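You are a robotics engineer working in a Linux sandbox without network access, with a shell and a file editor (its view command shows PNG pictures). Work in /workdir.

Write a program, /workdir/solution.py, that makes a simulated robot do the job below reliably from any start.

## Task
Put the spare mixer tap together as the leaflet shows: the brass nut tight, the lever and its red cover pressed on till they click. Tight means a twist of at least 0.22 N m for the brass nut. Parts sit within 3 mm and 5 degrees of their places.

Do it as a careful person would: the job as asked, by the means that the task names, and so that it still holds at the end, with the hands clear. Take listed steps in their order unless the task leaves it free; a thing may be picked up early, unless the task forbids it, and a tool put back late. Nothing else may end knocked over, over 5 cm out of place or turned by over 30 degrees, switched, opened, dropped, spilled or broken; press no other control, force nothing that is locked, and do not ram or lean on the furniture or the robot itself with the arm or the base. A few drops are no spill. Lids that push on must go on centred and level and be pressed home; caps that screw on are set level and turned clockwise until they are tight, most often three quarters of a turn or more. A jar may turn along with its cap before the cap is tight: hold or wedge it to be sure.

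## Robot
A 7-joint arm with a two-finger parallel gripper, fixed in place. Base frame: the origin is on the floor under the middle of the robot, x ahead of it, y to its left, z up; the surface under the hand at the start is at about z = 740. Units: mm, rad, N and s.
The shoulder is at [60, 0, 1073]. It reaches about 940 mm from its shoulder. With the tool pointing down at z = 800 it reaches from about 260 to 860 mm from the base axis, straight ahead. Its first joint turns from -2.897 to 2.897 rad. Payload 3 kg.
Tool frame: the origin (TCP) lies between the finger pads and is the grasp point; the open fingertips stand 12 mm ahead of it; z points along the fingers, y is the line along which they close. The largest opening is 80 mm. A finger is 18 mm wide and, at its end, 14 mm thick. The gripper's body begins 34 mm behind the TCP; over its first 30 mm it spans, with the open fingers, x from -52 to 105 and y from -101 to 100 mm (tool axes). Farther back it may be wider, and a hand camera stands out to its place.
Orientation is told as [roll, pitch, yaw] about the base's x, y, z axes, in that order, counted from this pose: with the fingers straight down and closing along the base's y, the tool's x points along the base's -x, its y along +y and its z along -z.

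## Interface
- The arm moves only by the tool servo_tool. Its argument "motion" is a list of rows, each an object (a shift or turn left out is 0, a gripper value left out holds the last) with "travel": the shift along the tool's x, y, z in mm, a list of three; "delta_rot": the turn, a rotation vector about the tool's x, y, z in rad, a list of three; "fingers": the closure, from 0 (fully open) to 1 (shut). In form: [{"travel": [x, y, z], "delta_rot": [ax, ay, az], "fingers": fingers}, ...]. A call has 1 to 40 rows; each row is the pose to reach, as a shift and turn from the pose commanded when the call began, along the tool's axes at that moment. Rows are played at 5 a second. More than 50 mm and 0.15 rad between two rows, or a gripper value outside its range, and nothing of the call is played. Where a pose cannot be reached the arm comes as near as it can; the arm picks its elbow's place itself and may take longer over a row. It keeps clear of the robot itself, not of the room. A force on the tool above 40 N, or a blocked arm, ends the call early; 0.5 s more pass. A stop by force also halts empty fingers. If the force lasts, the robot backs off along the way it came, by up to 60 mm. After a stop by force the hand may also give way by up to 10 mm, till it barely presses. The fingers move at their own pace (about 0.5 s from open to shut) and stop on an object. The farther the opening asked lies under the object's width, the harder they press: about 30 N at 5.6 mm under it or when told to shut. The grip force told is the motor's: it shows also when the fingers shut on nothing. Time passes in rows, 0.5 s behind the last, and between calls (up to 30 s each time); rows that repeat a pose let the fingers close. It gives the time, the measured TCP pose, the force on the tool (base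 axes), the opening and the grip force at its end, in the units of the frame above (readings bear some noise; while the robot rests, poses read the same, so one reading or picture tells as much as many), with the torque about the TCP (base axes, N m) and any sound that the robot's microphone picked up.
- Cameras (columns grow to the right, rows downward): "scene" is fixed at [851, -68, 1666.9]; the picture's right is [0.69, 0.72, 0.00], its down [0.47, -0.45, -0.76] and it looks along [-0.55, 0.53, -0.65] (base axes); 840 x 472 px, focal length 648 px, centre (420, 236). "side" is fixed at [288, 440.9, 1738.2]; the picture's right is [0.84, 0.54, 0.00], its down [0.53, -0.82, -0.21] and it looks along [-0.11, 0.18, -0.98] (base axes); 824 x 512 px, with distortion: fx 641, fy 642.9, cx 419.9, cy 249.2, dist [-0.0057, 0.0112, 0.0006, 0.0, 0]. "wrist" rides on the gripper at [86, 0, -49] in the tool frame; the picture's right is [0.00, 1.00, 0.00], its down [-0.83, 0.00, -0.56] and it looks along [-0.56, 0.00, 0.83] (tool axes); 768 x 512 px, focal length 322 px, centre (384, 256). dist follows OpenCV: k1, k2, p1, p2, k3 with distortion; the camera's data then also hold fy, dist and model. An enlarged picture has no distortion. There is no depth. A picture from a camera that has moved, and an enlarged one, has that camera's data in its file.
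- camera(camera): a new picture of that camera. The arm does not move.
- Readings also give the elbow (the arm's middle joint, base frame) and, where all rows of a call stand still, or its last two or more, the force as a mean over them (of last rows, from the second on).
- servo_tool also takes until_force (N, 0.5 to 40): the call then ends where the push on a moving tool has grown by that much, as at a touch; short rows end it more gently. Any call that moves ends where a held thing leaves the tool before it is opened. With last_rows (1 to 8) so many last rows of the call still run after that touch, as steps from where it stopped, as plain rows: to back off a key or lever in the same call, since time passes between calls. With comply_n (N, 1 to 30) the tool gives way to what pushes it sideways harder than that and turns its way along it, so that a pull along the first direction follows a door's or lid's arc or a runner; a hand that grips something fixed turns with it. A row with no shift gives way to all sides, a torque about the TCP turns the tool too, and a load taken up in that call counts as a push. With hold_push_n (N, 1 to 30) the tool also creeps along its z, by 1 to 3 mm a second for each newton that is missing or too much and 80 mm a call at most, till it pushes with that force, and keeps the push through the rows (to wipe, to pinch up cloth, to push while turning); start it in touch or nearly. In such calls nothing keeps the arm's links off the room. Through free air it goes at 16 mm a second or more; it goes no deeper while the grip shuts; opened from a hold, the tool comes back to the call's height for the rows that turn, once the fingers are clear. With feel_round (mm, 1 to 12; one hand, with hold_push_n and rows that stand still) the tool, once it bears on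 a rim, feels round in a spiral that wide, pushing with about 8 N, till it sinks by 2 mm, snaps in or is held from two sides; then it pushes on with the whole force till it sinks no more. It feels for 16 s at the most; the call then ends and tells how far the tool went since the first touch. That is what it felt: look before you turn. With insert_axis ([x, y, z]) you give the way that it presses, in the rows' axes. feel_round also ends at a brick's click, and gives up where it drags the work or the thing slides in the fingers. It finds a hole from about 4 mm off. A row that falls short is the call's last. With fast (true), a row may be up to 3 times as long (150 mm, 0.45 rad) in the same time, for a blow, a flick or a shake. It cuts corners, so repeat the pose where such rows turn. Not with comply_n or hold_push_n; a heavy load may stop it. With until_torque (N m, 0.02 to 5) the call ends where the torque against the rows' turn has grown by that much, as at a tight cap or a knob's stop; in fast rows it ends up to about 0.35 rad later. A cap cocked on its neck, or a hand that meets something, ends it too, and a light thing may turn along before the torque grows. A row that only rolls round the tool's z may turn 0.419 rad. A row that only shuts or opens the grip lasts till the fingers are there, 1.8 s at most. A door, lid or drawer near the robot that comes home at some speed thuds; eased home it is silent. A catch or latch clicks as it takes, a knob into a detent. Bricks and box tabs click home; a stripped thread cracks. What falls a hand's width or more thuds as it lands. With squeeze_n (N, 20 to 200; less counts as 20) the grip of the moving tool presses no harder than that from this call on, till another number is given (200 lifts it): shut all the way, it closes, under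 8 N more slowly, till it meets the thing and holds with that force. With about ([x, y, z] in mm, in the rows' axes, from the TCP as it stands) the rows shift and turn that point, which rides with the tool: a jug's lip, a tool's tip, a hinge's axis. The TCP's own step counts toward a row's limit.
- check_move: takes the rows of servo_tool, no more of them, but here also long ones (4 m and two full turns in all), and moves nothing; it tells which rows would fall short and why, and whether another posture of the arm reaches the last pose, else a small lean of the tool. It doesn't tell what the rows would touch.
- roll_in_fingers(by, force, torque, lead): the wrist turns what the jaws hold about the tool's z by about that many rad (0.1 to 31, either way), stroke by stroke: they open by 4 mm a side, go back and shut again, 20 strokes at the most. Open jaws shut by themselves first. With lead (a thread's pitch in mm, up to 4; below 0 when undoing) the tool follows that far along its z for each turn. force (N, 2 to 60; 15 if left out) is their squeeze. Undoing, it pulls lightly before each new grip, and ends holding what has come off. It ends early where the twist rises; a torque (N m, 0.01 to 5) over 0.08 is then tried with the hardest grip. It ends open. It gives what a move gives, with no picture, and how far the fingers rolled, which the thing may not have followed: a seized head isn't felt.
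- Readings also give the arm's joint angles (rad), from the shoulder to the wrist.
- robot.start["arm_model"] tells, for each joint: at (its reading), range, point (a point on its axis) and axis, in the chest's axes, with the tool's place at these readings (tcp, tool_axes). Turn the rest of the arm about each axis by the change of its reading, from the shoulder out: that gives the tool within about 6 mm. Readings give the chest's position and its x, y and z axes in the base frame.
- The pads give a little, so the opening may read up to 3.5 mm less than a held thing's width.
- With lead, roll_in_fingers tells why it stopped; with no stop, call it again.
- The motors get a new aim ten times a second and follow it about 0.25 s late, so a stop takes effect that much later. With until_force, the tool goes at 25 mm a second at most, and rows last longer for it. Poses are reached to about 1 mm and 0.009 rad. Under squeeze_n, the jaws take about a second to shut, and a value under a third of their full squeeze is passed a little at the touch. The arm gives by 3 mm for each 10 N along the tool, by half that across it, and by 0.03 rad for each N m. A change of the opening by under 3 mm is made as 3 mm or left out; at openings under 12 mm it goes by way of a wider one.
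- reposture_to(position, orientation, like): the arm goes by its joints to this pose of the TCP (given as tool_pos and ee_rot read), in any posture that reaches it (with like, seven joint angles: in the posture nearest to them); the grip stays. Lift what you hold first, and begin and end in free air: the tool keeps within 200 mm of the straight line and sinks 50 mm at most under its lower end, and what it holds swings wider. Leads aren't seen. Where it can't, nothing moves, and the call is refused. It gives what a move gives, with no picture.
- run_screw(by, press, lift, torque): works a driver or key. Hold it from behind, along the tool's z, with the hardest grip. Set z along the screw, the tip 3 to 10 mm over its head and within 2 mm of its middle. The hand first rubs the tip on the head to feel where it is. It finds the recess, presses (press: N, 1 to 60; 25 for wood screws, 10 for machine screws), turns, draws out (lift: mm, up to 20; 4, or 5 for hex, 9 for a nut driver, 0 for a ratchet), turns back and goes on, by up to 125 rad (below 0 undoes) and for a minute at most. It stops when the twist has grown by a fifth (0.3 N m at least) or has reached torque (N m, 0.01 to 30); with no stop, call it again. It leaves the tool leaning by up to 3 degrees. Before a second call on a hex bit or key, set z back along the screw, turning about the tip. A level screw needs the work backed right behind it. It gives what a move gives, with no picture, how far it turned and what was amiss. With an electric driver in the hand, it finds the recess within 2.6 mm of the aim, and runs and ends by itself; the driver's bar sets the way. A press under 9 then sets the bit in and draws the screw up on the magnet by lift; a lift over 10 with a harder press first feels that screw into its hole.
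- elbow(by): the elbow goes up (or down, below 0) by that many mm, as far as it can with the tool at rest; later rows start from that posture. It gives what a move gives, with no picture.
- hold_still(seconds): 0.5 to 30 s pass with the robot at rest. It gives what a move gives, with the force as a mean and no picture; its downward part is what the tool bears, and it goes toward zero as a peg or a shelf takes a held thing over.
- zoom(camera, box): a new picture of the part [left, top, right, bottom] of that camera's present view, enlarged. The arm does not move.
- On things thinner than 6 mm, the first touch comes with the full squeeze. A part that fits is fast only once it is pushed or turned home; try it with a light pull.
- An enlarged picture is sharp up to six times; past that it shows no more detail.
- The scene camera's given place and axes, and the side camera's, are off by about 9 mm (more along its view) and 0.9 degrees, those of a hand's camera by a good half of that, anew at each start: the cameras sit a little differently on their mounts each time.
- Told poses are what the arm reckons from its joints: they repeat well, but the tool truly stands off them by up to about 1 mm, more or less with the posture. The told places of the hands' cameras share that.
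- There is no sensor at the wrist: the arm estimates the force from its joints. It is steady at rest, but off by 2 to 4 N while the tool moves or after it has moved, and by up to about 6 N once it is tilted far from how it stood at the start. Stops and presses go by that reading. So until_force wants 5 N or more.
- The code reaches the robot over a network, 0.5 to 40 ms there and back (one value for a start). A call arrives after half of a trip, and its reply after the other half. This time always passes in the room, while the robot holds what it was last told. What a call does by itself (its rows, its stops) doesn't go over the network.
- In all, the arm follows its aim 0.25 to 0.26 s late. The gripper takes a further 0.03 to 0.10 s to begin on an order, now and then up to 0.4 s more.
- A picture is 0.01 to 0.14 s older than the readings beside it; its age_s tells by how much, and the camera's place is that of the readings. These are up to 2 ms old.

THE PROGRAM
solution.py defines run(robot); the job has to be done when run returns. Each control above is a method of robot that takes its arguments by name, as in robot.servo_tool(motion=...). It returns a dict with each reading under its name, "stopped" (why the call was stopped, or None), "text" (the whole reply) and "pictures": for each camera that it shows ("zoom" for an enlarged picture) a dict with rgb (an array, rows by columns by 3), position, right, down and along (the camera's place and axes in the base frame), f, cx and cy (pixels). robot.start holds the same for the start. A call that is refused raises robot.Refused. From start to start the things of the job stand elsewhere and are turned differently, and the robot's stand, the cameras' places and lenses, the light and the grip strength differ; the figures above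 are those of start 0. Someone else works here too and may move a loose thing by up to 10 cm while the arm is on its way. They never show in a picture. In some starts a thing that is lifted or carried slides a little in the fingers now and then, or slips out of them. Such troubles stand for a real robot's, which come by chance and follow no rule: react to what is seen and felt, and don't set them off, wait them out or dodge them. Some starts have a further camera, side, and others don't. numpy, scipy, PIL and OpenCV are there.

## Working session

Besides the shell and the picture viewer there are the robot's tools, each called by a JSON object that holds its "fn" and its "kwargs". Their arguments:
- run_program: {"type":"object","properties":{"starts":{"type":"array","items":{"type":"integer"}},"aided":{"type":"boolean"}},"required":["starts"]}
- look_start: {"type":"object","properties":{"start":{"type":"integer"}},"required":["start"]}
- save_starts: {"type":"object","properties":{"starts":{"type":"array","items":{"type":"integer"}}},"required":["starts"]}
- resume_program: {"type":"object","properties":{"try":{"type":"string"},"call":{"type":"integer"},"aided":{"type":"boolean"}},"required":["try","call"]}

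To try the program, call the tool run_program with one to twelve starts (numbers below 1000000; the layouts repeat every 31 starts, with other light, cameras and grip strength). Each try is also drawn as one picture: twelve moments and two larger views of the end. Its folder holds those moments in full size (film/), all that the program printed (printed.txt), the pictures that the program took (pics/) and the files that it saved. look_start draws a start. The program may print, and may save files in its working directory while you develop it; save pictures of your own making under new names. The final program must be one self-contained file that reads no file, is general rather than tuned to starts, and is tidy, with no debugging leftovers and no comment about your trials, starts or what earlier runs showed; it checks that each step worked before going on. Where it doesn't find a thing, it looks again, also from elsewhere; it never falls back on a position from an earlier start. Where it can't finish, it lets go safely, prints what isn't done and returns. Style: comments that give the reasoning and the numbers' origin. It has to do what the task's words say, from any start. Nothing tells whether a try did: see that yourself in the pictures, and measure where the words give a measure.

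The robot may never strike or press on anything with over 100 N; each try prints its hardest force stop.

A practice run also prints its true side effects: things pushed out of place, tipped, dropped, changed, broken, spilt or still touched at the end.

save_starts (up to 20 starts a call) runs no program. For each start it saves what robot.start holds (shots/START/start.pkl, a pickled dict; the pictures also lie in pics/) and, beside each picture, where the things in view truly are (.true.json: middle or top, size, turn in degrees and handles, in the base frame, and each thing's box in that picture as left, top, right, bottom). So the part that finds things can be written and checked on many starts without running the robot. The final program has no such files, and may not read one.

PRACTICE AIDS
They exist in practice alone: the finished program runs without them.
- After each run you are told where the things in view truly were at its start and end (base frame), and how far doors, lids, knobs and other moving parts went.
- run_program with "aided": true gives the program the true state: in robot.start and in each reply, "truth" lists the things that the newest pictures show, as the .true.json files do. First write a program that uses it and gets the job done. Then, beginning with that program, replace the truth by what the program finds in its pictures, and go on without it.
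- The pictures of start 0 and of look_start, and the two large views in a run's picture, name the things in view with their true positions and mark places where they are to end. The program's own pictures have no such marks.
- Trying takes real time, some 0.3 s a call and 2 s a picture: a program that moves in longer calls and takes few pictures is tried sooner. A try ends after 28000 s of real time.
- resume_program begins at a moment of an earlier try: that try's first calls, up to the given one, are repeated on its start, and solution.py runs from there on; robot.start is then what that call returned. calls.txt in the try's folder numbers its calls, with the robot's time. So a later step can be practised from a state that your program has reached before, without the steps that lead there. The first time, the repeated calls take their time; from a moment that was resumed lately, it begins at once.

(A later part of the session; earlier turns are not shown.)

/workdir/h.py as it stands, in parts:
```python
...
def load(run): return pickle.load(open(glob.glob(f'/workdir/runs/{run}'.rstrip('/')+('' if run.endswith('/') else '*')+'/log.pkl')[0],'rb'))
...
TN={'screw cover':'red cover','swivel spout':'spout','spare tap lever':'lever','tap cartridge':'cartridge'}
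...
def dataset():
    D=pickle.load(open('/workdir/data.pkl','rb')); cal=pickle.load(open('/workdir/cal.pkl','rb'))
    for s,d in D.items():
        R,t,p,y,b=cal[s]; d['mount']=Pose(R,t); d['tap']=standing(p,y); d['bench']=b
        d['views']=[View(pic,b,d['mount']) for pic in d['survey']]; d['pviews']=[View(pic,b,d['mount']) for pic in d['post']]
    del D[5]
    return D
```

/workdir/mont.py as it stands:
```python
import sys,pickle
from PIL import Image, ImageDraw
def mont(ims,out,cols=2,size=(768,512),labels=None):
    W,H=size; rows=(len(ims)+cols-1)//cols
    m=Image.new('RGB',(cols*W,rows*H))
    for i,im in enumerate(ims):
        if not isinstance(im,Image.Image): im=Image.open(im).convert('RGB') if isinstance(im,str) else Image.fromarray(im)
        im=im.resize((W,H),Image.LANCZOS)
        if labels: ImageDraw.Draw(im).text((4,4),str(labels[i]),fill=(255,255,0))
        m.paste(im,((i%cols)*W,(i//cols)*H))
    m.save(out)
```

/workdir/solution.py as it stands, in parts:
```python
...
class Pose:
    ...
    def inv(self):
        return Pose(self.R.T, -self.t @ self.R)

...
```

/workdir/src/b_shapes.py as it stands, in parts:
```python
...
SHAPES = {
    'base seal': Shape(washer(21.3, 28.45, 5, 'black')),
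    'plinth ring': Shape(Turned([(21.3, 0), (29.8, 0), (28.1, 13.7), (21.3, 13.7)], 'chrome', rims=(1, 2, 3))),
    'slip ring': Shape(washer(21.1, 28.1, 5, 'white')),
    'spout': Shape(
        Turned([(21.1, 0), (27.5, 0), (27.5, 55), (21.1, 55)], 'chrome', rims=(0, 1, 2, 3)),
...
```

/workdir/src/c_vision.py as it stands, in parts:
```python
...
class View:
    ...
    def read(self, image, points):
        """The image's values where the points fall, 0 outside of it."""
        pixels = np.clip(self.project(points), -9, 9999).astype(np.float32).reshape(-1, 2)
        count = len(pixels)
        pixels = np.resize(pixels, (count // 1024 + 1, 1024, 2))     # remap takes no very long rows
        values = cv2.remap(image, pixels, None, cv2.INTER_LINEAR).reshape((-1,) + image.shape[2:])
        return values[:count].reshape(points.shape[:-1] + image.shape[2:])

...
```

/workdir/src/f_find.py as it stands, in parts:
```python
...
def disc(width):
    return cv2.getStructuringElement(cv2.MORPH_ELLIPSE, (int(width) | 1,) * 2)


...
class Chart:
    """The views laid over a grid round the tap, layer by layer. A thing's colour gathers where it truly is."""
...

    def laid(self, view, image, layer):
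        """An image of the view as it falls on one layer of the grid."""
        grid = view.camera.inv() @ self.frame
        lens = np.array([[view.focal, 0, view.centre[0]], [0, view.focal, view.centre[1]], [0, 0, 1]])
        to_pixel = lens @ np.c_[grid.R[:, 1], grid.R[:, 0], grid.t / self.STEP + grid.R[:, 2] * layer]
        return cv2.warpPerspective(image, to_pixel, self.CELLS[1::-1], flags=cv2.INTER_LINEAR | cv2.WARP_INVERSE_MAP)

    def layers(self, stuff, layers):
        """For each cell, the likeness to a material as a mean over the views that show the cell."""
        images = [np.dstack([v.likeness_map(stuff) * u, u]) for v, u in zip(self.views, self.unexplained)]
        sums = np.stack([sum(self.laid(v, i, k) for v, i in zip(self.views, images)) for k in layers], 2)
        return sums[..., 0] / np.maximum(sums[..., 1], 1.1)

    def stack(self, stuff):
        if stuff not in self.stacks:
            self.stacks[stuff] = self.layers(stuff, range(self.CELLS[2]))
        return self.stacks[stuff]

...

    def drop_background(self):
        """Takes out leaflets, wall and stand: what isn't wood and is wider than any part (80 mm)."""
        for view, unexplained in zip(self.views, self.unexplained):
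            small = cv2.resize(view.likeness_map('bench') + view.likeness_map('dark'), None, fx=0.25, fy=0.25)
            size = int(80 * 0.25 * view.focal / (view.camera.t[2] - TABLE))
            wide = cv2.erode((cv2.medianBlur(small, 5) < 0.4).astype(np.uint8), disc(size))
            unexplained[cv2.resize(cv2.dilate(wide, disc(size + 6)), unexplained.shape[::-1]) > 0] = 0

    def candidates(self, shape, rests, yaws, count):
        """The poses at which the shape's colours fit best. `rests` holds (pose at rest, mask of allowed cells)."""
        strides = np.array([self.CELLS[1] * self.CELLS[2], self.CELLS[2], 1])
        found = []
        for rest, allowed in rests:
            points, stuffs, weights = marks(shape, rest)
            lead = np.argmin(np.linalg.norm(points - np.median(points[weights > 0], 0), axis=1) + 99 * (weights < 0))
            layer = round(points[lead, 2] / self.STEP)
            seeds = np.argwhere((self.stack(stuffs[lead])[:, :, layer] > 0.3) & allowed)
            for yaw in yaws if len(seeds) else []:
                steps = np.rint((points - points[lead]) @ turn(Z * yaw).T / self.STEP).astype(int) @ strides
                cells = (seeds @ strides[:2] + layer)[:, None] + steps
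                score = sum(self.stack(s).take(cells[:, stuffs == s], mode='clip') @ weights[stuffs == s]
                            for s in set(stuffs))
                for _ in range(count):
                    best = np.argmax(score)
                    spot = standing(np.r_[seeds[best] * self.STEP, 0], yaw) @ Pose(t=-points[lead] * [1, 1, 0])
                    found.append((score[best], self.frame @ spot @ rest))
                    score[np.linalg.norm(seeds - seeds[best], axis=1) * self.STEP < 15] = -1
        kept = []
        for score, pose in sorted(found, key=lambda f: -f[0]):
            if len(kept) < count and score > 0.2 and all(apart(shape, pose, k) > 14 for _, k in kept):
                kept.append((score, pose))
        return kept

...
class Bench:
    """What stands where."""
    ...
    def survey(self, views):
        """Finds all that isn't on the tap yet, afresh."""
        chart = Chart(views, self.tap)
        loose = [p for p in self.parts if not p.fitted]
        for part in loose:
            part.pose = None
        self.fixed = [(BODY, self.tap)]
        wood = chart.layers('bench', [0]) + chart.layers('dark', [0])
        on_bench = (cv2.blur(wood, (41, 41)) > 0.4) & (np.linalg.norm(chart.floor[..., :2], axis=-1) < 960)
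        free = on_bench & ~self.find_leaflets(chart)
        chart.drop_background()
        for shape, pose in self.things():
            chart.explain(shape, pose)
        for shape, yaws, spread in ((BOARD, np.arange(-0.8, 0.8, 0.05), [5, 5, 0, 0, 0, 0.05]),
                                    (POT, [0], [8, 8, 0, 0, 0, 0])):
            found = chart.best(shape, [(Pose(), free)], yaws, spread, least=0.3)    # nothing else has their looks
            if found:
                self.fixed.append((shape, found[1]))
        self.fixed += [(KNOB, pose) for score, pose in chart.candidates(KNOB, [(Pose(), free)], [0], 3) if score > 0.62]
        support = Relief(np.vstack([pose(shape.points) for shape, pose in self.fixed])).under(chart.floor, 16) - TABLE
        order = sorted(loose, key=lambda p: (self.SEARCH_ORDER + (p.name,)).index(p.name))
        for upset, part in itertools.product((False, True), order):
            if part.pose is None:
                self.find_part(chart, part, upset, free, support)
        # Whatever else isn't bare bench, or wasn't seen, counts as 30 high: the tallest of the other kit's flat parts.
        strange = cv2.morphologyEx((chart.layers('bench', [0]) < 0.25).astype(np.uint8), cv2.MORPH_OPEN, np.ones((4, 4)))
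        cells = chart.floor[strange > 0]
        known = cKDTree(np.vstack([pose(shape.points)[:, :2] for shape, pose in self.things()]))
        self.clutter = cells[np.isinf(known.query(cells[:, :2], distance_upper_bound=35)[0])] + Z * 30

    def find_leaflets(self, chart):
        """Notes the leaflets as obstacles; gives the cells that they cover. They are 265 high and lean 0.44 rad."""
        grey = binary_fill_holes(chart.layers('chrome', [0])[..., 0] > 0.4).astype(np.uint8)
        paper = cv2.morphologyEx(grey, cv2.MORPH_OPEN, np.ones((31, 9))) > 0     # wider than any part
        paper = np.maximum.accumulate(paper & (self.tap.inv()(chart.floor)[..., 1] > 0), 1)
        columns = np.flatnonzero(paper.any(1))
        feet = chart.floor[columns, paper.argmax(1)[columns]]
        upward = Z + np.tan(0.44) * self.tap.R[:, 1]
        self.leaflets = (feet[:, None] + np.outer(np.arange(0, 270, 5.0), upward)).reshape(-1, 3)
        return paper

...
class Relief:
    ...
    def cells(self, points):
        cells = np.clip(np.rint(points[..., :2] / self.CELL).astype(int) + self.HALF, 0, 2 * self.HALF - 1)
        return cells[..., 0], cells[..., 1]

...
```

View /tmp/m.png

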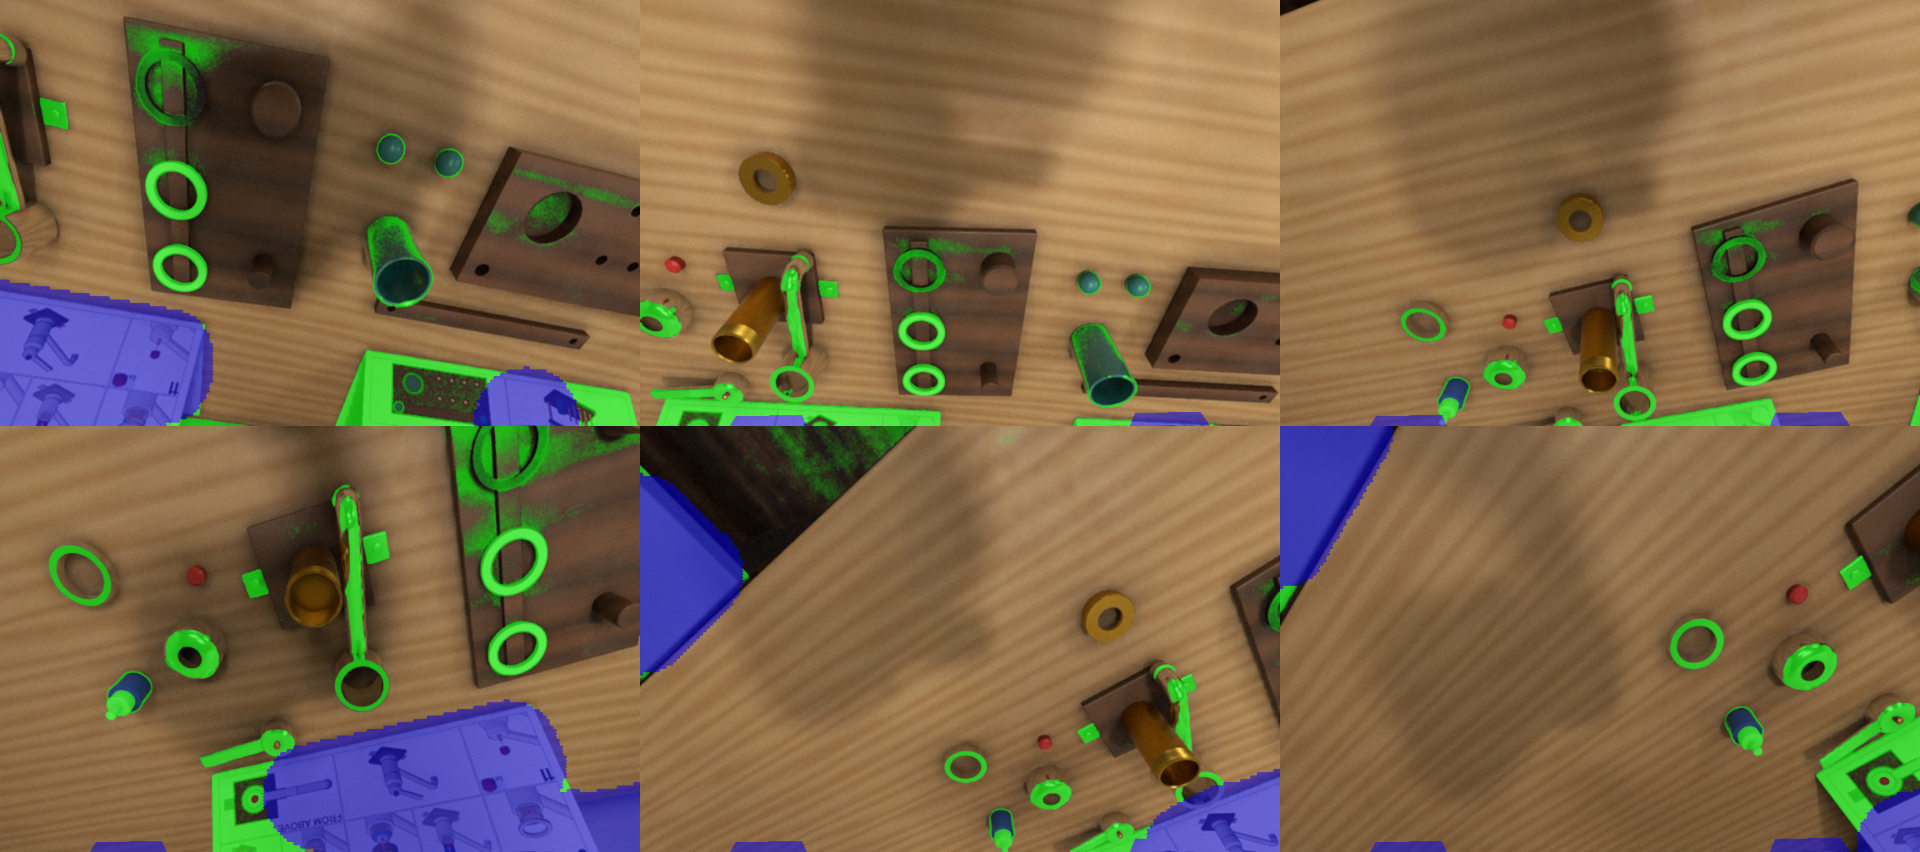

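```bash
cd /workdir && export OMP_NUM_THREADS=1 && cat > t31.py <<'E'
exec(open('h.py').read())
D=dataset(); ims=[]
for s,d in D.items():
    ch=Chart(d['views'],d['tap']); T=d['tap'].inv()
    P={t['name']:T(t['centre']) for t in d['truth']}
    loose=np.array([T(t['centre']) for t in d['truth'] if TN.get(t['name'],t['name']) in SHAPES])
    print(s,'x',loose[:,0].min().round(),loose[:,0].max().round(),'y',loose[:,1].min().round(),loose[:,1].max().round(),{k:v[:2].round() for k,v in P.items() if TN.get(k,k) not in SHAPES and 'knob' not in k})
    n=sum(ch.laid(v,np.ones(v.rgb.shape[:2],np.float32),0) for v in d['views']); im=sum(ch.laid(v,v.rgb.astype(np.float32),0) for v in d['views'])/np.maximum(n,1e-3)[...,None]
    im=np.ascontiguousarray(im.astype(np.uint8).transpose(1,0,2)[::-1]); y=289-int((228+450)/3); im[y,::4]=(255,0,0); cv2.putText(im,str(s),(5,25),0,.8,(0,255,0),2); ims.append(im); d.clear()
ims.append(im*0)
cv2.imwrite('/tmp/m.png',np.vstack([np.hstack(ims[k:k+4]) for k in (0,4,8,12)])[...,::-1])
E
python t31.py
```

```text
0 x -184.0 237.0 y -136.0 179.0 {'tap parts board': array([-224.,   40.]), 'cutlery pot': array([-406.,   55.]), 'tap leaflet': array([ -0., 319.])}
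1 x -319.0 253.0 y -120.0 164.0 {'cutlery pot': array([-406.,   54.]), 'tap parts board': array([-209.,   47.]), 'tap leaflet': array([ 14., 314.])}
2 x -310.0 256.0 y -115.0 127.0 {'cutlery pot': array([-404.,   55.]), 'tap parts board': array([-212.,   28.]), 'tap leaflet': array([ 93., 311.])}
3 x -282.0 226.0 y -205.0 41.0 {'cutlery pot': array([-405.,   53.]), 'tap parts board': array([-235.,  -45.]), 'rack base': array([-640.,    2.]), 'tap leaflet': array([  6., 289.])}
4 x -200.0 230.0 y -200.0 167.0 {'tap parts board': array([-225.,  -45.]), 'cutlery pot': array([-405.,   56.]), 'tap leaflet': array([  1., 320.])}
6 x -148.0 295.0 y -248.0 135.0 {'cutlery pot': array([-406.,   53.]), 'tap parts board': array([-186.,   49.]), 'tap leaflet': array([ 39., 317.])}
7 x -215.0 283.0 y -133.0 208.0 {'tap parts board': array([-173.,  -20.]), 'cutlery pot': array([-403.,   56.]), 'tap leaflet': array([  2., 320.])}
8 x -299.0 210.0 y -153.0 126.0 {'tap parts board': array([-178.,  -20.]), 'cutlery pot': array([-404.,   55.]), 'tap leaflet': array([-60., 283.])}
9 x -285.0 310.0 y -147.0 145.0 {'tap parts board': array([-239.,   18.]), 'cutlery pot': array([-406.,   57.]), 'tap leaflet': array([  1., 318.])}
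10 x -300.0 321.0 y -128.0 170.0 {'tap parts board': array([-215.,   12.]), 'cutlery pot': array([-405.,   56.]), 'tap leaflet': array([ -1., 320.])}
11 x -297.0 344.0 y -144.0 96.0 {'tap parts board': array([-206.,    9.]), 'cutlery pot': array([-404.,   57.]), 'tap leaflet': array([-64., 281.])}
12 x -335.0 306.0 y -185.0 158.0 {'tap parts board': array([-214.,    3.]), 'cutlery pot': array([-405.,   55.]), 'tap leaflet': array([-120.,  270.])}
13 x -367.0 317.0 y -178.0 144.0 {'cutlery pot': array([-410.,   55.]), 'tap parts board': array([-236.,   58.]), 'tap leaflet': array([ -0., 320.])}
14 x -266.0 271.0 y -107.0 284.0 {'tap parts board': array([-175.,   38.]), 'cutlery pot': array([-405.,   54.]), 'cloth rail': array([-565.,  139.]), 'tap leaflet': array([-70., 308.])}
15 x -171.0 320.0 y -141.0 172.0 {'tap parts board': array([-214.,   69.]), 'cutlery pot': array([-405.,   57.]), 'tap leaflet': array([  0., 320.])}
```

View /tmp/m.png

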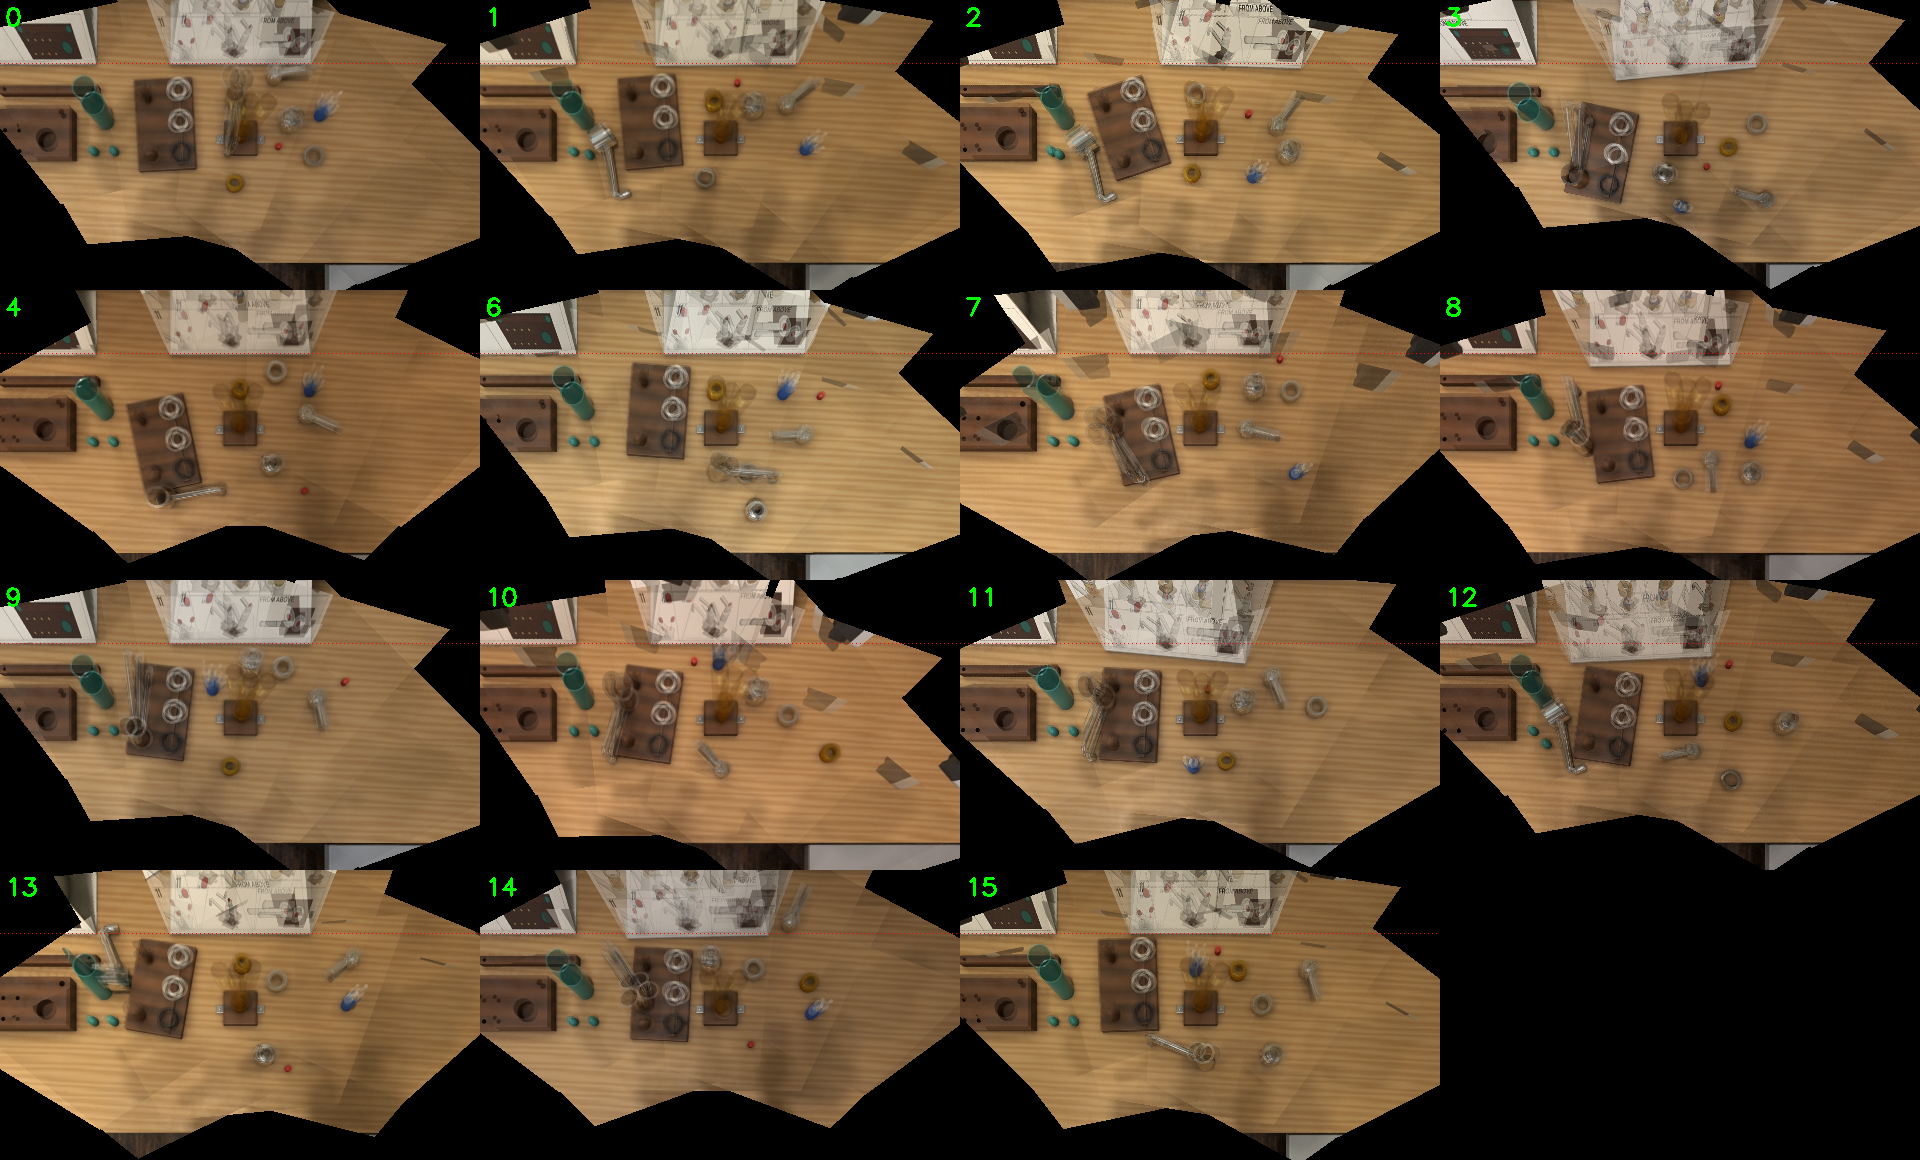

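```bash
cd /workdir && export OMP_NUM_THREADS=1 && python - <<'E'
s=open('src/f_find.py').read()
a=s.index('    def drop_background'); b=s.index('    def candidates(self, shape')
s=s[:a]+'''    def blank(self, cells):
        """Takes out the pixels that fall on these cells of the floor."""
        for view, unexplained in zip(self.views, self.unexplained):
            mask = cv2.warpPerspective(cells.astype(np.uint8), self.to_pixel(view, 0), unexplained.shape[::-1])
            unexplained[mask > 0] = 0

'''+s[b:]
a=s.index('    def laid'); b=s.index('    def layers')
s=s[:a]+'''    def to_pixel(self, view, layer):
        """The homography from one layer of the grid to a view."""
        grid = view.camera.inv() @ self.frame
        lens = np.array([[view.focal, 0, view.centre[0]], [0, view.focal, view.centre[1]], [0, 0, 1]])
        return lens @ np.c_[grid.R[:, 1], grid.R[:, 0], grid.t / self.STEP + grid.R[:, 2] * layer]

    def laid(self, images, layer):
        """The sum of one image for each view, as they fall on a layer."""
        return sum(cv2.warpPerspective(image, self.to_pixel(view, layer), self.CELLS[1::-1],
                                       flags=cv2.INTER_LINEAR | cv2.WARP_INVERSE_MAP)
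                   for view, image in zip(self.views, images))

'''+s[b:]
s=s.replace('''        sums = np.stack([sum(self.laid(v, i, k) for v, i in zip(self.views, images)) for k in layers], 2)
        return sums[..., 0] / np.maximum(sums[..., 1], 1.1)''','''        sums = (self.laid(images, layer) for layer in layers)
        return np.dstack([s[..., 0] / np.maximum(s[..., 1], 1.4) for s in sums])       # one view alone counts less''')
s=s.replace('''        chart.drop_background()
''','')
s=s.replace('''        grey = binary_fill_holes(chart.layers('chrome', [0])[..., 0] > 0.4).astype(np.uint8)
        paper = cv2.morphologyEx(grey, cv2.MORPH_OPEN, np.ones((31, 9))) > 0     # wider than any part
        paper = np.maximum.accumulate(paper & (self.tap.inv()(chart.floor)[..., 1] > 0), 1)
''','''        grey = chart.layers('chrome', [0])[..., 0] > 0.4
        seen = chart.laid(chart.unexplained, 0) > 0.5
        behind = self.tap.inv()(chart.floor)[..., 1] > 100
        # Behind a foot there is paper all the way, but for the drawings; the parts have bench behind them.
        shown = np.cumsum((seen & behind)[:, ::-1], 1)[:, ::-1]
        wood = np.cumsum((chart.layers('bench', [0])[..., 0] > 0.5)[:, ::-1], 1)[:, ::-1]
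        paper = cv2.morphologyEx((grey & behind & (wood < 0.2 * shown)).astype(np.uint8), cv2.MORPH_OPEN, np.ones((21, 3)))
        paper = np.maximum.accumulate(paper > 0, 1)
        chart.blank(cv2.dilate(paper.astype(np.uint8), disc(5)))
        self.paper = paper  #DBG
''')
open('src/f_find.py','w').write(s)
E
cat > t31.py <<'E'
exec(open('h.py').read())
D=dataset(); ims=[]
for s,d in D.items():
    ch=Chart(d['views'],d['tap']); B=Bench(d['tap'])
    n=ch.laid(ch.unexplained,0); im=ch.laid([v.rgb.astype(np.float32)*u[...,None] for v,u in zip(d['views'],ch.unexplained)],0)/np.maximum(n,1e-3)[...,None]
    paper=B.find_leaflets(ch); im[paper]=im[paper]*.6+[0,0,100]
    im=np.ascontiguousarray(im.astype(np.uint8).transpose(1,0,2)[::-1])[:150]; cv2.putText(im,str(s),(5,25),0,.8,(0,255,0),2); ims.append(im); d.clear()
ims.append(im*0)
cv2.imwrite('/tmp/m.png',np.vstack([np.hstack(ims[k:k+4]) for k in (0,4,8,12)])[...,::-1])
E
python t31.py
```

```text
(no output)
```

View /tmp/m.png

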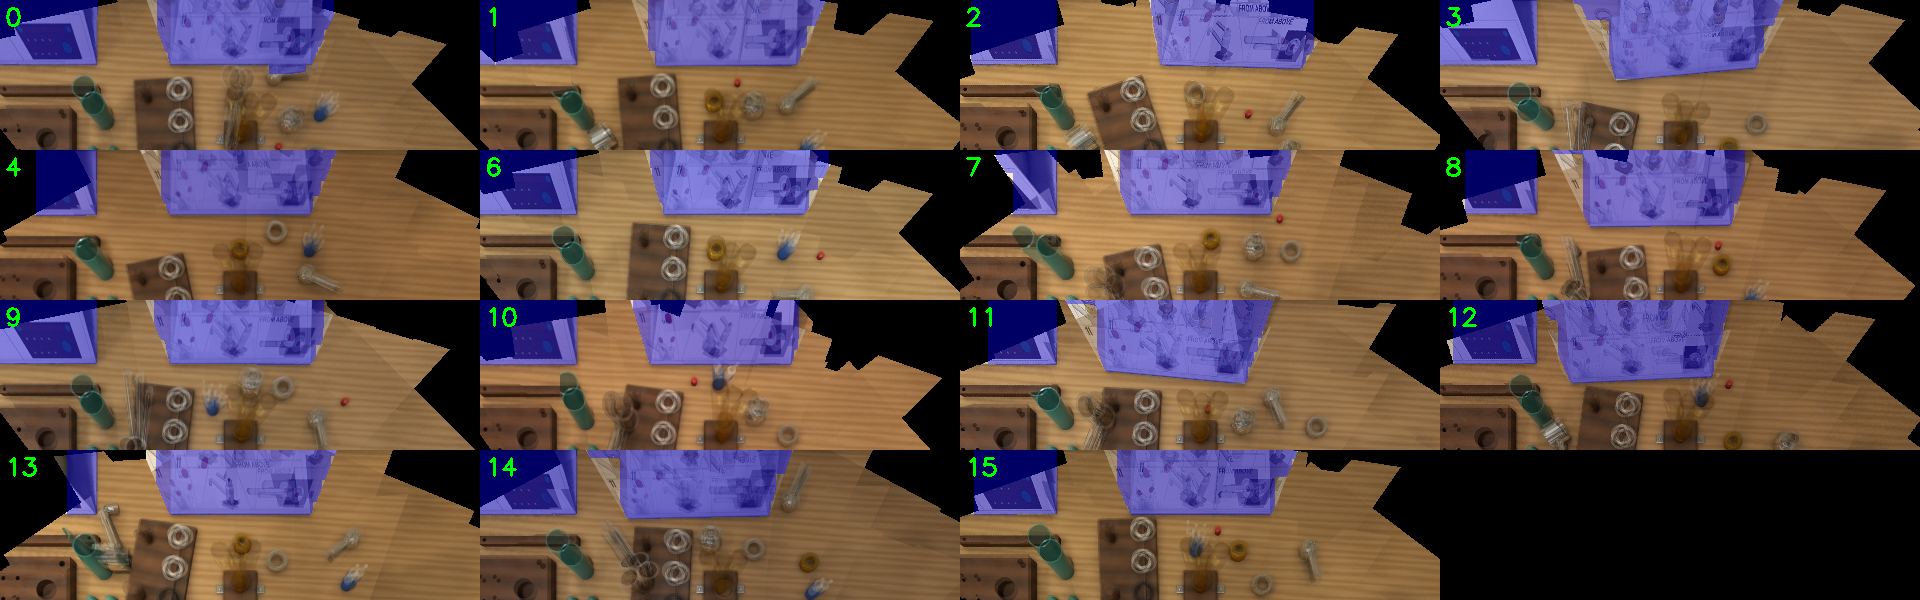

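```bash
cd /workdir && export OMP_NUM_THREADS=1 && python - <<'E'
s=open('src/f_find.py').read()
a=s.index("        seen = chart.laid(chart.unexplained, 0)"); b=s.index("        chart.blank(")
s=s[:a]+'''        seen = chart.laid(chart.unexplained, 0) > 0.5
        # Behind a leaflet's foot there is no bare bench, and the foot is longer than the lever.
        shown, bare = (np.cumsum(c[:, ::-1], 1)[:, ::-1] for c in (seen, chart.layers('bench', [0])[..., 0] > 0.5))
        paper = (grey & (bare < 0.2 * shown)) | ~seen
        paper = cv2.morphologyEx(paper.astype(np.uint8), cv2.MORPH_OPEN, np.ones((47, 3))) * grey
        paper = cv2.morphologyEx(paper, cv2.MORPH_OPEN, np.ones((9, 3)))
        paper = np.maximum.accumulate((paper > 0) & (self.tap.inv()(chart.floor)[..., 1] > 0), 1)
'''+s[b:]
s=s.replace("        self.paper = paper  #DBG\n","")
open('src/f_find.py','w').write(s)
E
python t31.py; (python t28.py 0 1 2 3 4 6 7 > /tmp/a.txt 2>&1 & python t28.py 8 9 10 11 12 13 14 15 > /tmp/b.txt 2>&1; wait; cat /tmp/a.txt /tmp/b.txt)
```

```text
0 base 0.9; plin 1.3; slip 1.0; spou 2.1 dy-0; slip 0.8; cart 1.2; bras 1.8; dome 1.3; leve 1.5 dy1; red  0.9; board 4; pot 2; knob 3; knob 3 | minQ 0.94 22s
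1 base 1.0; plin 1.6; slip 1.3; spou 2.3 dy-0; slip 1.1; cart 0.6; bras 1.9; dome 1.1; leve 1.1 dy-0; red  0.5; board 1; pot 3; knob 3; knob 2 | minQ 0.95 20s
2 base 0.5; plin 0.7; slip 0.7; spou 2.1 dy0; slip 0.6; cart 0.7; bras 0.2; dome 1.3; leve 1.1 dy-0; red  0.4; board 1; pot 2; knob 2; knob 1 | minQ 1.14 14s
3 base 5.4; plin 0.7; slip 1.1; spou 5.5 dy0; slip 0.9; cart 0.4; bras 0.9; dome 1.2; leve 1.2 dy-1; red  0.8; board 0; pot 2; knob 3; knob 2 | minQ 1.04 17s
4 base 2.0; plin 2.8; slip 2.5; spou 3.1 dy-0; slip 2.7; cart 2.5; bras 2.5; dome 1.9; leve 2.2 dy0; red  1.4; board 4; pot 2; knob 5; knob 5 | minQ 0.99 18s
6 base 1.1; plin 2.1; slip 2.1; spou 3.3 dy0; slip 1.8; cart 2.6; bras 2.7; dome 1.3; leve 1.1 dy-0; red  2.3; board 1; pot 3; knob 3; knob 3 | minQ 0.83 18s
7 base 2.2; plin 2.3; slip 2.2; spou 2.4 dy0; slip 2.3; cart 2.0; bras 1.7; dome 2.7; leve 2.4 dy0; red  2.6; board 5; pot 1; knob 1; knob 1 | minQ 1.11 19s
8 base 1.9; plin 1.6; slip 1.5; spou 1.5 dy1; slip 1.7; cart 1.8; bras 2.9; dome 1.8; leve 1.3 dy0; red  1.7; board 1; pot 3; knob 1; knob 1 | minQ 0.98 21s
9 base 2.5; plin 2.6; slip 1.3; spou 4.0 dy1; slip 1.0; cart 2.8; bras 3.1; dome 2.6; leve 2.6 dy1; red  4.1; board 1; pot 2; knob 4; knob 1 | minQ 0.98 17s
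10 base 1.7; plin 2.2; slip 2.2; spou 2.8 dy0; slip 1.9; cart 1.6; bras 2.4; dome 3.2; leve 1.6 dy-0; red  2.0; board 3; pot 2; knob 5; knob 5 | minQ 0.95 20s
11 base 2.1; plin 1.8; slip 2.7; spou 2.8 dy0; slip 2.8; cart 1.7; bras 1.4; dome 2.2; leve 2.1 dy0; red  2.2; board 5; pot 2; knob 2; knob 3 | minQ 1.05 17s
12 base 1.6; plin 1.2; slip 2.0; spou 1.7 dy0; slip 1.8; cart 1.8; bras 1.1; dome 1.6; leve 1.9 dy-0; red  1.6; board 1; pot 2; knob 1; knob 2 | minQ 1.07 14s
13 base 0.6; plin 1.5; slip 1.5; spou 1.9 tilt88/90 dy-0; slip 1.0; cart 1.0; bras 0.5; dome 1.2; leve 1.4 dy-0; red  1.1; board 2; pot 2; knob 3; knob 2 | minQ 1.01 16s
14 base 1.5; plin 1.1; slip 1.1; spou 3.3 dy-0; slip 1.0; cart 1.4; bras 1.3; dome 1.8; leve 2.0 dy0; red  0.7; board 1; pot 4; knob 1; knob 1 | minQ 1.07 18s
15 base 1.3; plin 0.9; slip 2.4; spou 1.9 dy0; slip 1.7; cart 0.5; bras 1.0; dome 1.3; leve 2.3 dy0; red  1.1; board 2; pot 0; knob 3; knob 4 | minQ 1.07 12s
```

```bash
cd /workdir && git add -A src exp h.py >/dev/null 2>&1; git commit -qm "detection" ; export OMP_NUM_THREADS=1 && cat > t32.py <<'E'
exec(open('h.py').read())
import collections
S=collections.Counter(); K=collections.Counter()
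for f in sorted(glob.glob('runs/*/log.pkl')):
    try: C=pickle.load(open(f,'rb'))
    except Exception as e: print(f,e); continue
    for c in C:
        if len(c)!=3 or not isinstance(c[2],dict): continue
        n,k,r=c
        S[(n,str(r.get('stopped'))[:200])]+=1
        for key in r: K[key]+=1
        if n=='check_move' and K['cm']<2: K['cm']+=1; print(r)
for k,v in S.items(): print(v,k)
print(K)
E
python t32.py; grep -h -i "seal" runs/008*/printed.txt runs/007*/printed.txt | cut -c1-260 | head -20; grep -h "roll" runs/008*/printed.txt | cut -c1-600 | head; sed -n 1,45p runs/007*/printed.txt | cut -c1-220
```

```text
14 ('start', 'None')
416 ('servo_tool', 'None')
189 ('zoom', 'None')
2 ('servo_tool', 'stopped in row 2: the force on the tool passed its limit at 40 N (the readings are from after the stop); the commanded pose is now the measured one')
2 ('servo_tool', "stopped in row 3: the force on the tool changed by as much as was asked; the commanded pose now lies on the row's line, as far along as the tool got")
2 ('servo_tool', 'stopped in row 4: the force on the tool passed its limit at 52 N (the readings are from after the stop); the commanded pose is now the measured one')
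2 ('servo_tool', 'stopped in row 4: the force on the tool passed its limit at 58 N (the readings are from after the stop); the commanded pose is now the measured one')
2 ('servo_tool', 'stopped in row 4: the force on the tool passed its limit at 54 N (the readings are from after the stop); the commanded pose is now the measured one')
2 ('servo_tool', 'stopped in row 4: the force on the tool passed its limit at 49 N (the readings are from after the stop); the commanded pose is now the measured one')
2 ('servo_tool', "stopped in row 9: the force on the tool changed by as much as was asked; the commanded pose now lies on the row's line, as far along as the tool got")
2 ('servo_tool', "stopped in row 27: the force on the tool changed by as much as was asked; the commanded pose now lies on the row's line, as far along as the tool got")
1 ('roll_in_fingers', 'None')
1 ('roll_in_fingers', 'the twist at the wrist rose to the torque asked for')
1 ('servo_tool', "stopped in row 24: the force on the tool changed by as much as was asked; the commanded pose now lies on the row's line, as far along as the tool got")
1 ('servo_tool', "stopped in row 19: the force on the tool changed by as much as was asked; the commanded pose now lies on the row's line, as far along as the tool got")
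1 ('servo_tool', "stopped in row 7: the force on the tool changed by as much as was asked; the commanded pose now lies on the row's line, as far along as the tool got")
1 ('servo_tool', "stopped in row 10: the force on the tool changed by as much as was asked; the commanded pose now lies on the row's line, as far along as the tool got")
2 ('servo_tool', "stopped in row 12: the force on the tool changed by as much as was asked; the commanded pose now lies on the row's line, as far along as the tool got")
2 ('servo_tool', "stopped in row 15: the force on the tool changed by as much as was asked; the commanded pose now lies on the row's line, as far along as the tool got")
1 ('servo_tool', "stopped in row 18: the force on the tool changed by as much as was asked; the commanded pose now lies on the row's line, as far along as the tool got")
1 ('servo_tool', "stopped in row 6: the force on the tool changed by as much as was asked; the commanded pose now lies on the row's line, as far along as the tool got")
1 ('servo_tool', "stopped in row 11: the force on the tool changed by as much as was asked; the commanded pose now lies on the row's line, as far along as the tool got")
Counter({'stopped': 648, 'text': 648, 'truth': 648, 'pictures': 648, 'clock': 459, 'tool_pos': 459, 'ee_rot': 459, 'wrist_force': 459, 'wrist_torque': 459, 'gripper_width': 459, 'gripper_force': 459, 'joint angles': 459, 'elbow': 459, 'chest position': 459, 'chest axes': 459, "joints allow a turn about the tool's z of": 443, 'stops so far': 187, '1.38 times; it has an f, cx and cy of its own': 72, 'mean force': 45, 'arm_model': 14, '1.64 times; it has an f, cx and cy of its own': 14, '2.00 times; it has an f, cx and cy of its own': 12, '2.56 times; it has an f, cx and cy of its own': 11, '2.02 times; it has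 an f, cx and cy of its own': 9, 'out of reach, approached as far as the arm can': 9, 'stopped in row 4': 8, '2.01 times; it has an f, cx and cy of its own': 8, '1.99 times; it has an f, cx and cy of its own': 6, '2.08 times; it has an f, cx and cy of its own': 5, '2.69 times; it has an f, cx and cy of its own': 4, '3.30 times; it has an f, cx and cy of its own': 4, '2.05 times; it has an f, cx and cy of its own': 4, '1.98 times; it has an f, cx and cy of its own': 3, '3.26 times; it has an f, cx and cy of its own': 2, '2.06 times; it has an f, cx and cy of its own': 2, '2.99 times; it has an f, cx and cy of its own': 2, '2.33 times; it has an f, cx and cy of its own': 2, '2.09 times; it has an f, cx and cy of its own': 2, '1.43 times; it has an f, cx and cy of its own': 2, '1.72 times; it has an f, cx and cy of its own': 2, 'stopped in row 2': 2, 'stopped in row 3': 2, '3.37 times; it has an f, cx and cy of its own': 2, '2.96 times; it has an f, cx and cy of its own': 2, '1.88 times; it has an f, cx and cy of its own': 2, 'stopped in row 9': 2, '3.19 times; it has an f, cx and cy of its own': 2, '2.45 times; it has an f, cx and cy of its own': 2, 'stopped in row 27': 2, 'fingers rolled': 2, 'strokes': 2, '1.95 times; it has an f, cx and cy of its own': 2, 'heard': 2, 'stopped in row 12': 2, 'stopped in row 15': 2, '2.07 times; it has an f, cx and cy of its own': 1, '2.71 times; it has an f, cx and cy of its own': 1, '1.91 times; it has an f, cx and cy of its own': 1, 'stopped in row 24': 1, '2.17 times; it has an f, cx and cy of its own': 1, 'stopped in row 19': 1, 'stopped in row 7': 1, 'stopped in row 10': 1, '1.94 times; it has an f, cx and cy of its own': 1, '5.33 times; it has an f, cx and cy of its own': 1, '3.88 times; it has an f, cx and cy of its own': 1, 'stopped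 in row 18': 1, 'stopped in row 6': 1, 'stopped in row 11': 1, '4.38 times; it has an f, cx and cy of its own': 1, '4.36 times; it has an f, cx and cy of its own': 1, '4.30 times; it has an f, cx and cy of its own': 1, '2.03 times; it has an f, cx and cy of its own': 1})
===== base seal
SEAL 55 [{'name': 'base seal', 'centre': [477.0, 79.0, 768.0], 'size': [57.0, 57.0, 5.0], 'yaw': -102.0, 'tilt': 0, 'foot_top_z': [765.0, 771.0]}]
SEAL 54 [{'name': 'base seal', 'centre': [477.0, 80.0, 768.0], 'size': [57.0, 57.0, 5.0], 'yaw': -102.0, 'tilt': 0, 'foot_top_z': [765.0, 771.0]}]
SEAL 53 [{'name': 'base seal', 'centre': [478.0, 80.0, 767.0], 'size': [57.0, 57.0, 5.0], 'yaw': -102.0, 'tilt': 0, 'foot_top_z': [765.0, 770.0]}]
SEAL 52 [{'name': 'base seal', 'centre': [478.0, 78.0, 768.0], 'size': [57.0, 57.0, 5.0], 'yaw': -101.0, 'tilt': 0, 'foot_top_z': [765.0, 770.0]}]
SEAL 50 [{'name': 'base seal', 'centre': [478.0, 79.0, 766.0], 'size': [57.0, 57.0, 5.0], 'yaw': -101.0, 'tilt': 0, 'foot_top_z': [763.0, 769.0]}]
===== base seal
  [149] t289.7 roll_in_fingers by=14,force=20,torque=0.3,lead=1.5 [617.7 -129.7 864.1] [-0.011 -0.012 -0.187] F[0.8 -1.0 -0.6] T[0.11 0.02 0.04] w74.3/0.2 fingers rolled: 13.998 | strokes: 6
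{'stopped': None, 'clock': 289.7, 'tool_pos': [617.7, -129.7, 864.1], 'ee_rot': [-0.011, -0.012, -0.187], 'wrist_force': [0.8, -1.0, -0.6], 'mean force': [0.75, -1.0, -0.57], 'wrist_torque': [0.11, 0.02, 0.04], 'gripper_width': 74.3, 'gripper_force': 0.2, 'joint angles': [1.836, -0.819, -2.005, 2.073, -0.993, 0.925, 0.588], 'stops so far': '5, the hardest at 58 N', 'fingers rolled': 13.998, 'strokes': 6}
  [151] t326.8 roll_in_fingers by=14,force=20,torque=0.3,lead=1.5 [618.3 -129.7 862.8] [-0.016 0.0 0.592] F[-0.1 0.5 -1.3] T[0.1 -0.13 0.04] w75.0/0.0 fingers rolled: 5.096 | strokes: 5 | stopped: the twist at the wrist rose to the torque asked for
{'stopped': 'the twist at the wrist rose to the torque asked for', 'clock': 326.8, 'tool_pos': [618.3, -129.7, 862.8], 'ee_rot': [-0.016, 0.0, 0.592], 'wrist_force': [-0.1, 0.5, -1.3], 'mean force': [0.09, 0.52, -1.43], 'wrist_torque': [0.1, -0.13, 0.04], 'gripper_width': 75.0, 'gripper_force': 0.0, 'joint angles': [1.782, -0.934, -1.922, 2.059, -1.107, 1.018, -0.138], 'stops so far': '5, the hardest at 58 N', 'fingers rolled': 5.096, 'strokes': 5}
  [1] t3.5 14  [618.0 -129.9 914.4] [-0.002 -0.002 1.37] F[-0.2 1.8 0.2] T[-0.06 0.1 -0.07] w80.0/0.0 
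  [2] pic
  [3] t7.1 15  [618.2 -129.2 915.6] [-0.001 -0.001 -0.223] F[0.6 0.7 0.6] T[-0.12 -0.01 0.06] w80.0/0.2 
  [4] pic
  [5] t10.7 15  [618.0 -130.5 915.6] [-0.002 0.0 -1.829] F[1.0 -1.3 -0.4] T[0.25 0.15 -0.05] w80.0/0.1 
  [6] pic
  [7] pic
tap [ 618.69 -129.94  740.09] -1.5755123077549489 0.8048135286830753
===== base seal
  [8] t17.2 23  [494.0 55.6 949.2] [0.0 0.005 0.99] F[1.5 -0.5 1.0] T[-0.02 0.1 0.08] w80.0/0.1 
  [9] t19.8 10  [478.1 78.7 832.2] [-0.002 0.0 1.353] F[1.3 0.0 0.6] T[-0.01 0.1 0.1] w80.0/0.0 
  [10] pic
fit [478.43  79.95 759.16] -2.7452543310809e-09 0.8413623068898003
  [11] t21.1 3  [477.9 80.4 787.2] [-0.002 0.0 1.361] F[0.0 -0.1 0.7] T[0.15 0.01 0.06] w80.0/0.0 
  [12] t23.0 7 until_force=8 [477.2 79.5 772.8] [-0.002 0.0 1.361] F[0.0 -0.4 -0.7] T[0.05 -0.12 0.07] w80.0/0.1 
  [13] t24.0 2  [477.6 80.5 772.0] [-0.002 0.0 1.361] F[-0.4 0.0 0.7] T[0.13 -0.2 0.02] w80.0/0.1 
  [14] t25.9 6 squeeze_n=200 [477.6 80.4 772.3] [0.005 -0.002 1.361] F[-0.7 -0.6 0.9] T[0.14 -0.15 -0.06] w55.0/0.7 mean force: [-0.11 -0.33 0.73]
  [15] t27.9 7  [477.4 80.4 802.0] [0.005 -0.004 1.361] F[0.7 0.5 0.5] T[-0.15 0.05 -0.13] w55.0/0.0 
  [16] t29.8 7  [477.6 80.6 950.4] [-0.002 0.002 1.363] F[0.2 0.1 -0.3] T[0.08 0.13 -0.07] w55.0/0.1 
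  [17] t33.8 17  [617.7 -129.1 880.9] [-0.002 0.002 -0.223] F[1.6 0.8 0.1] T[-0.04 0.12 -0.03] w55.0/0.1 
  [18] pic
held [ 0.35 -0.04 12.74] -> [ 1.13 -0.06 12.99] [ 0.    0.56 -0.  ] 0.22251908878540058
  [19] t35.1 3  [619.0 -130.2 872.3] [0.002 -0.017 -0.227] F[1.7 1.0 -0.2] T[-0.25 0.04 0.04] w55.0/0.0 
  [20] t36.1 2  [619.0 -130.2 872.2] [0.004 -0.009 -0.227] F[1.8 0.4 0.1] T[-0.09 0.19 -0.05] w55.0/0.0 
  [21] t38.8 11 until_force=6 [619.1 -129.7 860.6] [0.012 -0.01 -0.218] F[1.6 0.6 0.6] T[0.07 0.07 0.07] w55.0/0.1 
  [22] t41.4 10 until_force=6 [618.8 -130.3 827.9] [0.0 -0.016 -0.225] F[0.3 0.1 -0.3] T[0.03 0.03 -0.01] w55.0/0.1 
  [23] t42.7 3  [618.8 -130.3 827.9] [0.0 -0.016 -0.225] F[0.2 0.0 -0.1] T[0.04 0.03 0.0] w75.0/0.0 mean force: [0.01 -0.04 -0.13]
  [24] t44.4 6  [617.9 -130.2 940.8] [0.0 -0.016 -0.225] F[-0.3 -0.9 -1.0] T[0.23 0.02 -0.08] w80.0/0.0 
  [25] pic
TRUTH []
===== plinth ring
  [26] t48.2 16  [658.7 -355.9 815.0] [0.002 0.0 -0.501] F[1.1 0.0 -0.9] T[-0.07 0.04 0.08] w80.0/0.0 
  [27] pic
fit [ 660.63 -356.08  739.09] 2.6074555370938047e-09 0.8247835533113634
  [28] t49.6 3  [659.8 -356.2 769.6] [0.002 0.0 -0.501] F[0.1 -1.0 0.4] T[0.01 -0.11 0.14] w80.0/0.0 
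  [29] t51.5 7 until_force=8 [659.9 -355.8 755.2] [0.002 0.0 -0.499] F[0.9 -0.5 0.8] T[0.09 0.05 -0.03] w80.0/0.1 
  [30] t52.4 2  [660.0 -355.9 753.2] [-0.007 0.0 -0.499] F[0.5 -0.4 0.1] T[0.16 -0.03 0.0] w80.0/0.1 
  [31] t53.4 2  [660.9 -356.6 754.9] [0.002 0.0 -0.499] F[-0.1 -0.2 -0.1] T[0.02 -0.07 -0.04] w80.0/0.1 
  [32] t54.3 2  [660.0 -355.9 754.4] [0.002 0.0 -0.499] F[-0.1 -0.3 -0.6] T[0.12 0.04 -0.01] w80.0/0.1 
  [33] t56.2 6 squeeze_n=40 [660.1 -355.8 754.3] [0.002 0.0 -0.499] F[0.1 0.0 -0.7] T[0.11 0.02 -0.01] w58.2/23.6 mean force: [-0.08 -0.04 -0.75]
  [34] t58.2 7  [659.8 -355.9 783.7] [0.002 0.0 -0.499] F[-0.3 0.3 -0.6] T[0.05 -0.02 -0.04] w58.2/24.0 
  [35] t60.1 7  [659.4 -355.4 950.8] [0.002 0.0 -0.499] F[0.8 0.2 -1.0] T[0.12 0.2 -0.09] w58.2/24.2 
  [36] t62.9 11  [619.4 -130.1 880.5] [-0.005 0.0 -0.239] F[-0.5 1.1 -1.3] T[-0.18 -0.04 0.03] w57.8/22.8 
  [37] pic
held [-0.12 -0.24 15.05] -> [-0.14  0.1  14.79] [-0.08  0.22 -0.  ] 0.7765078187482535bash: git: command not found
```

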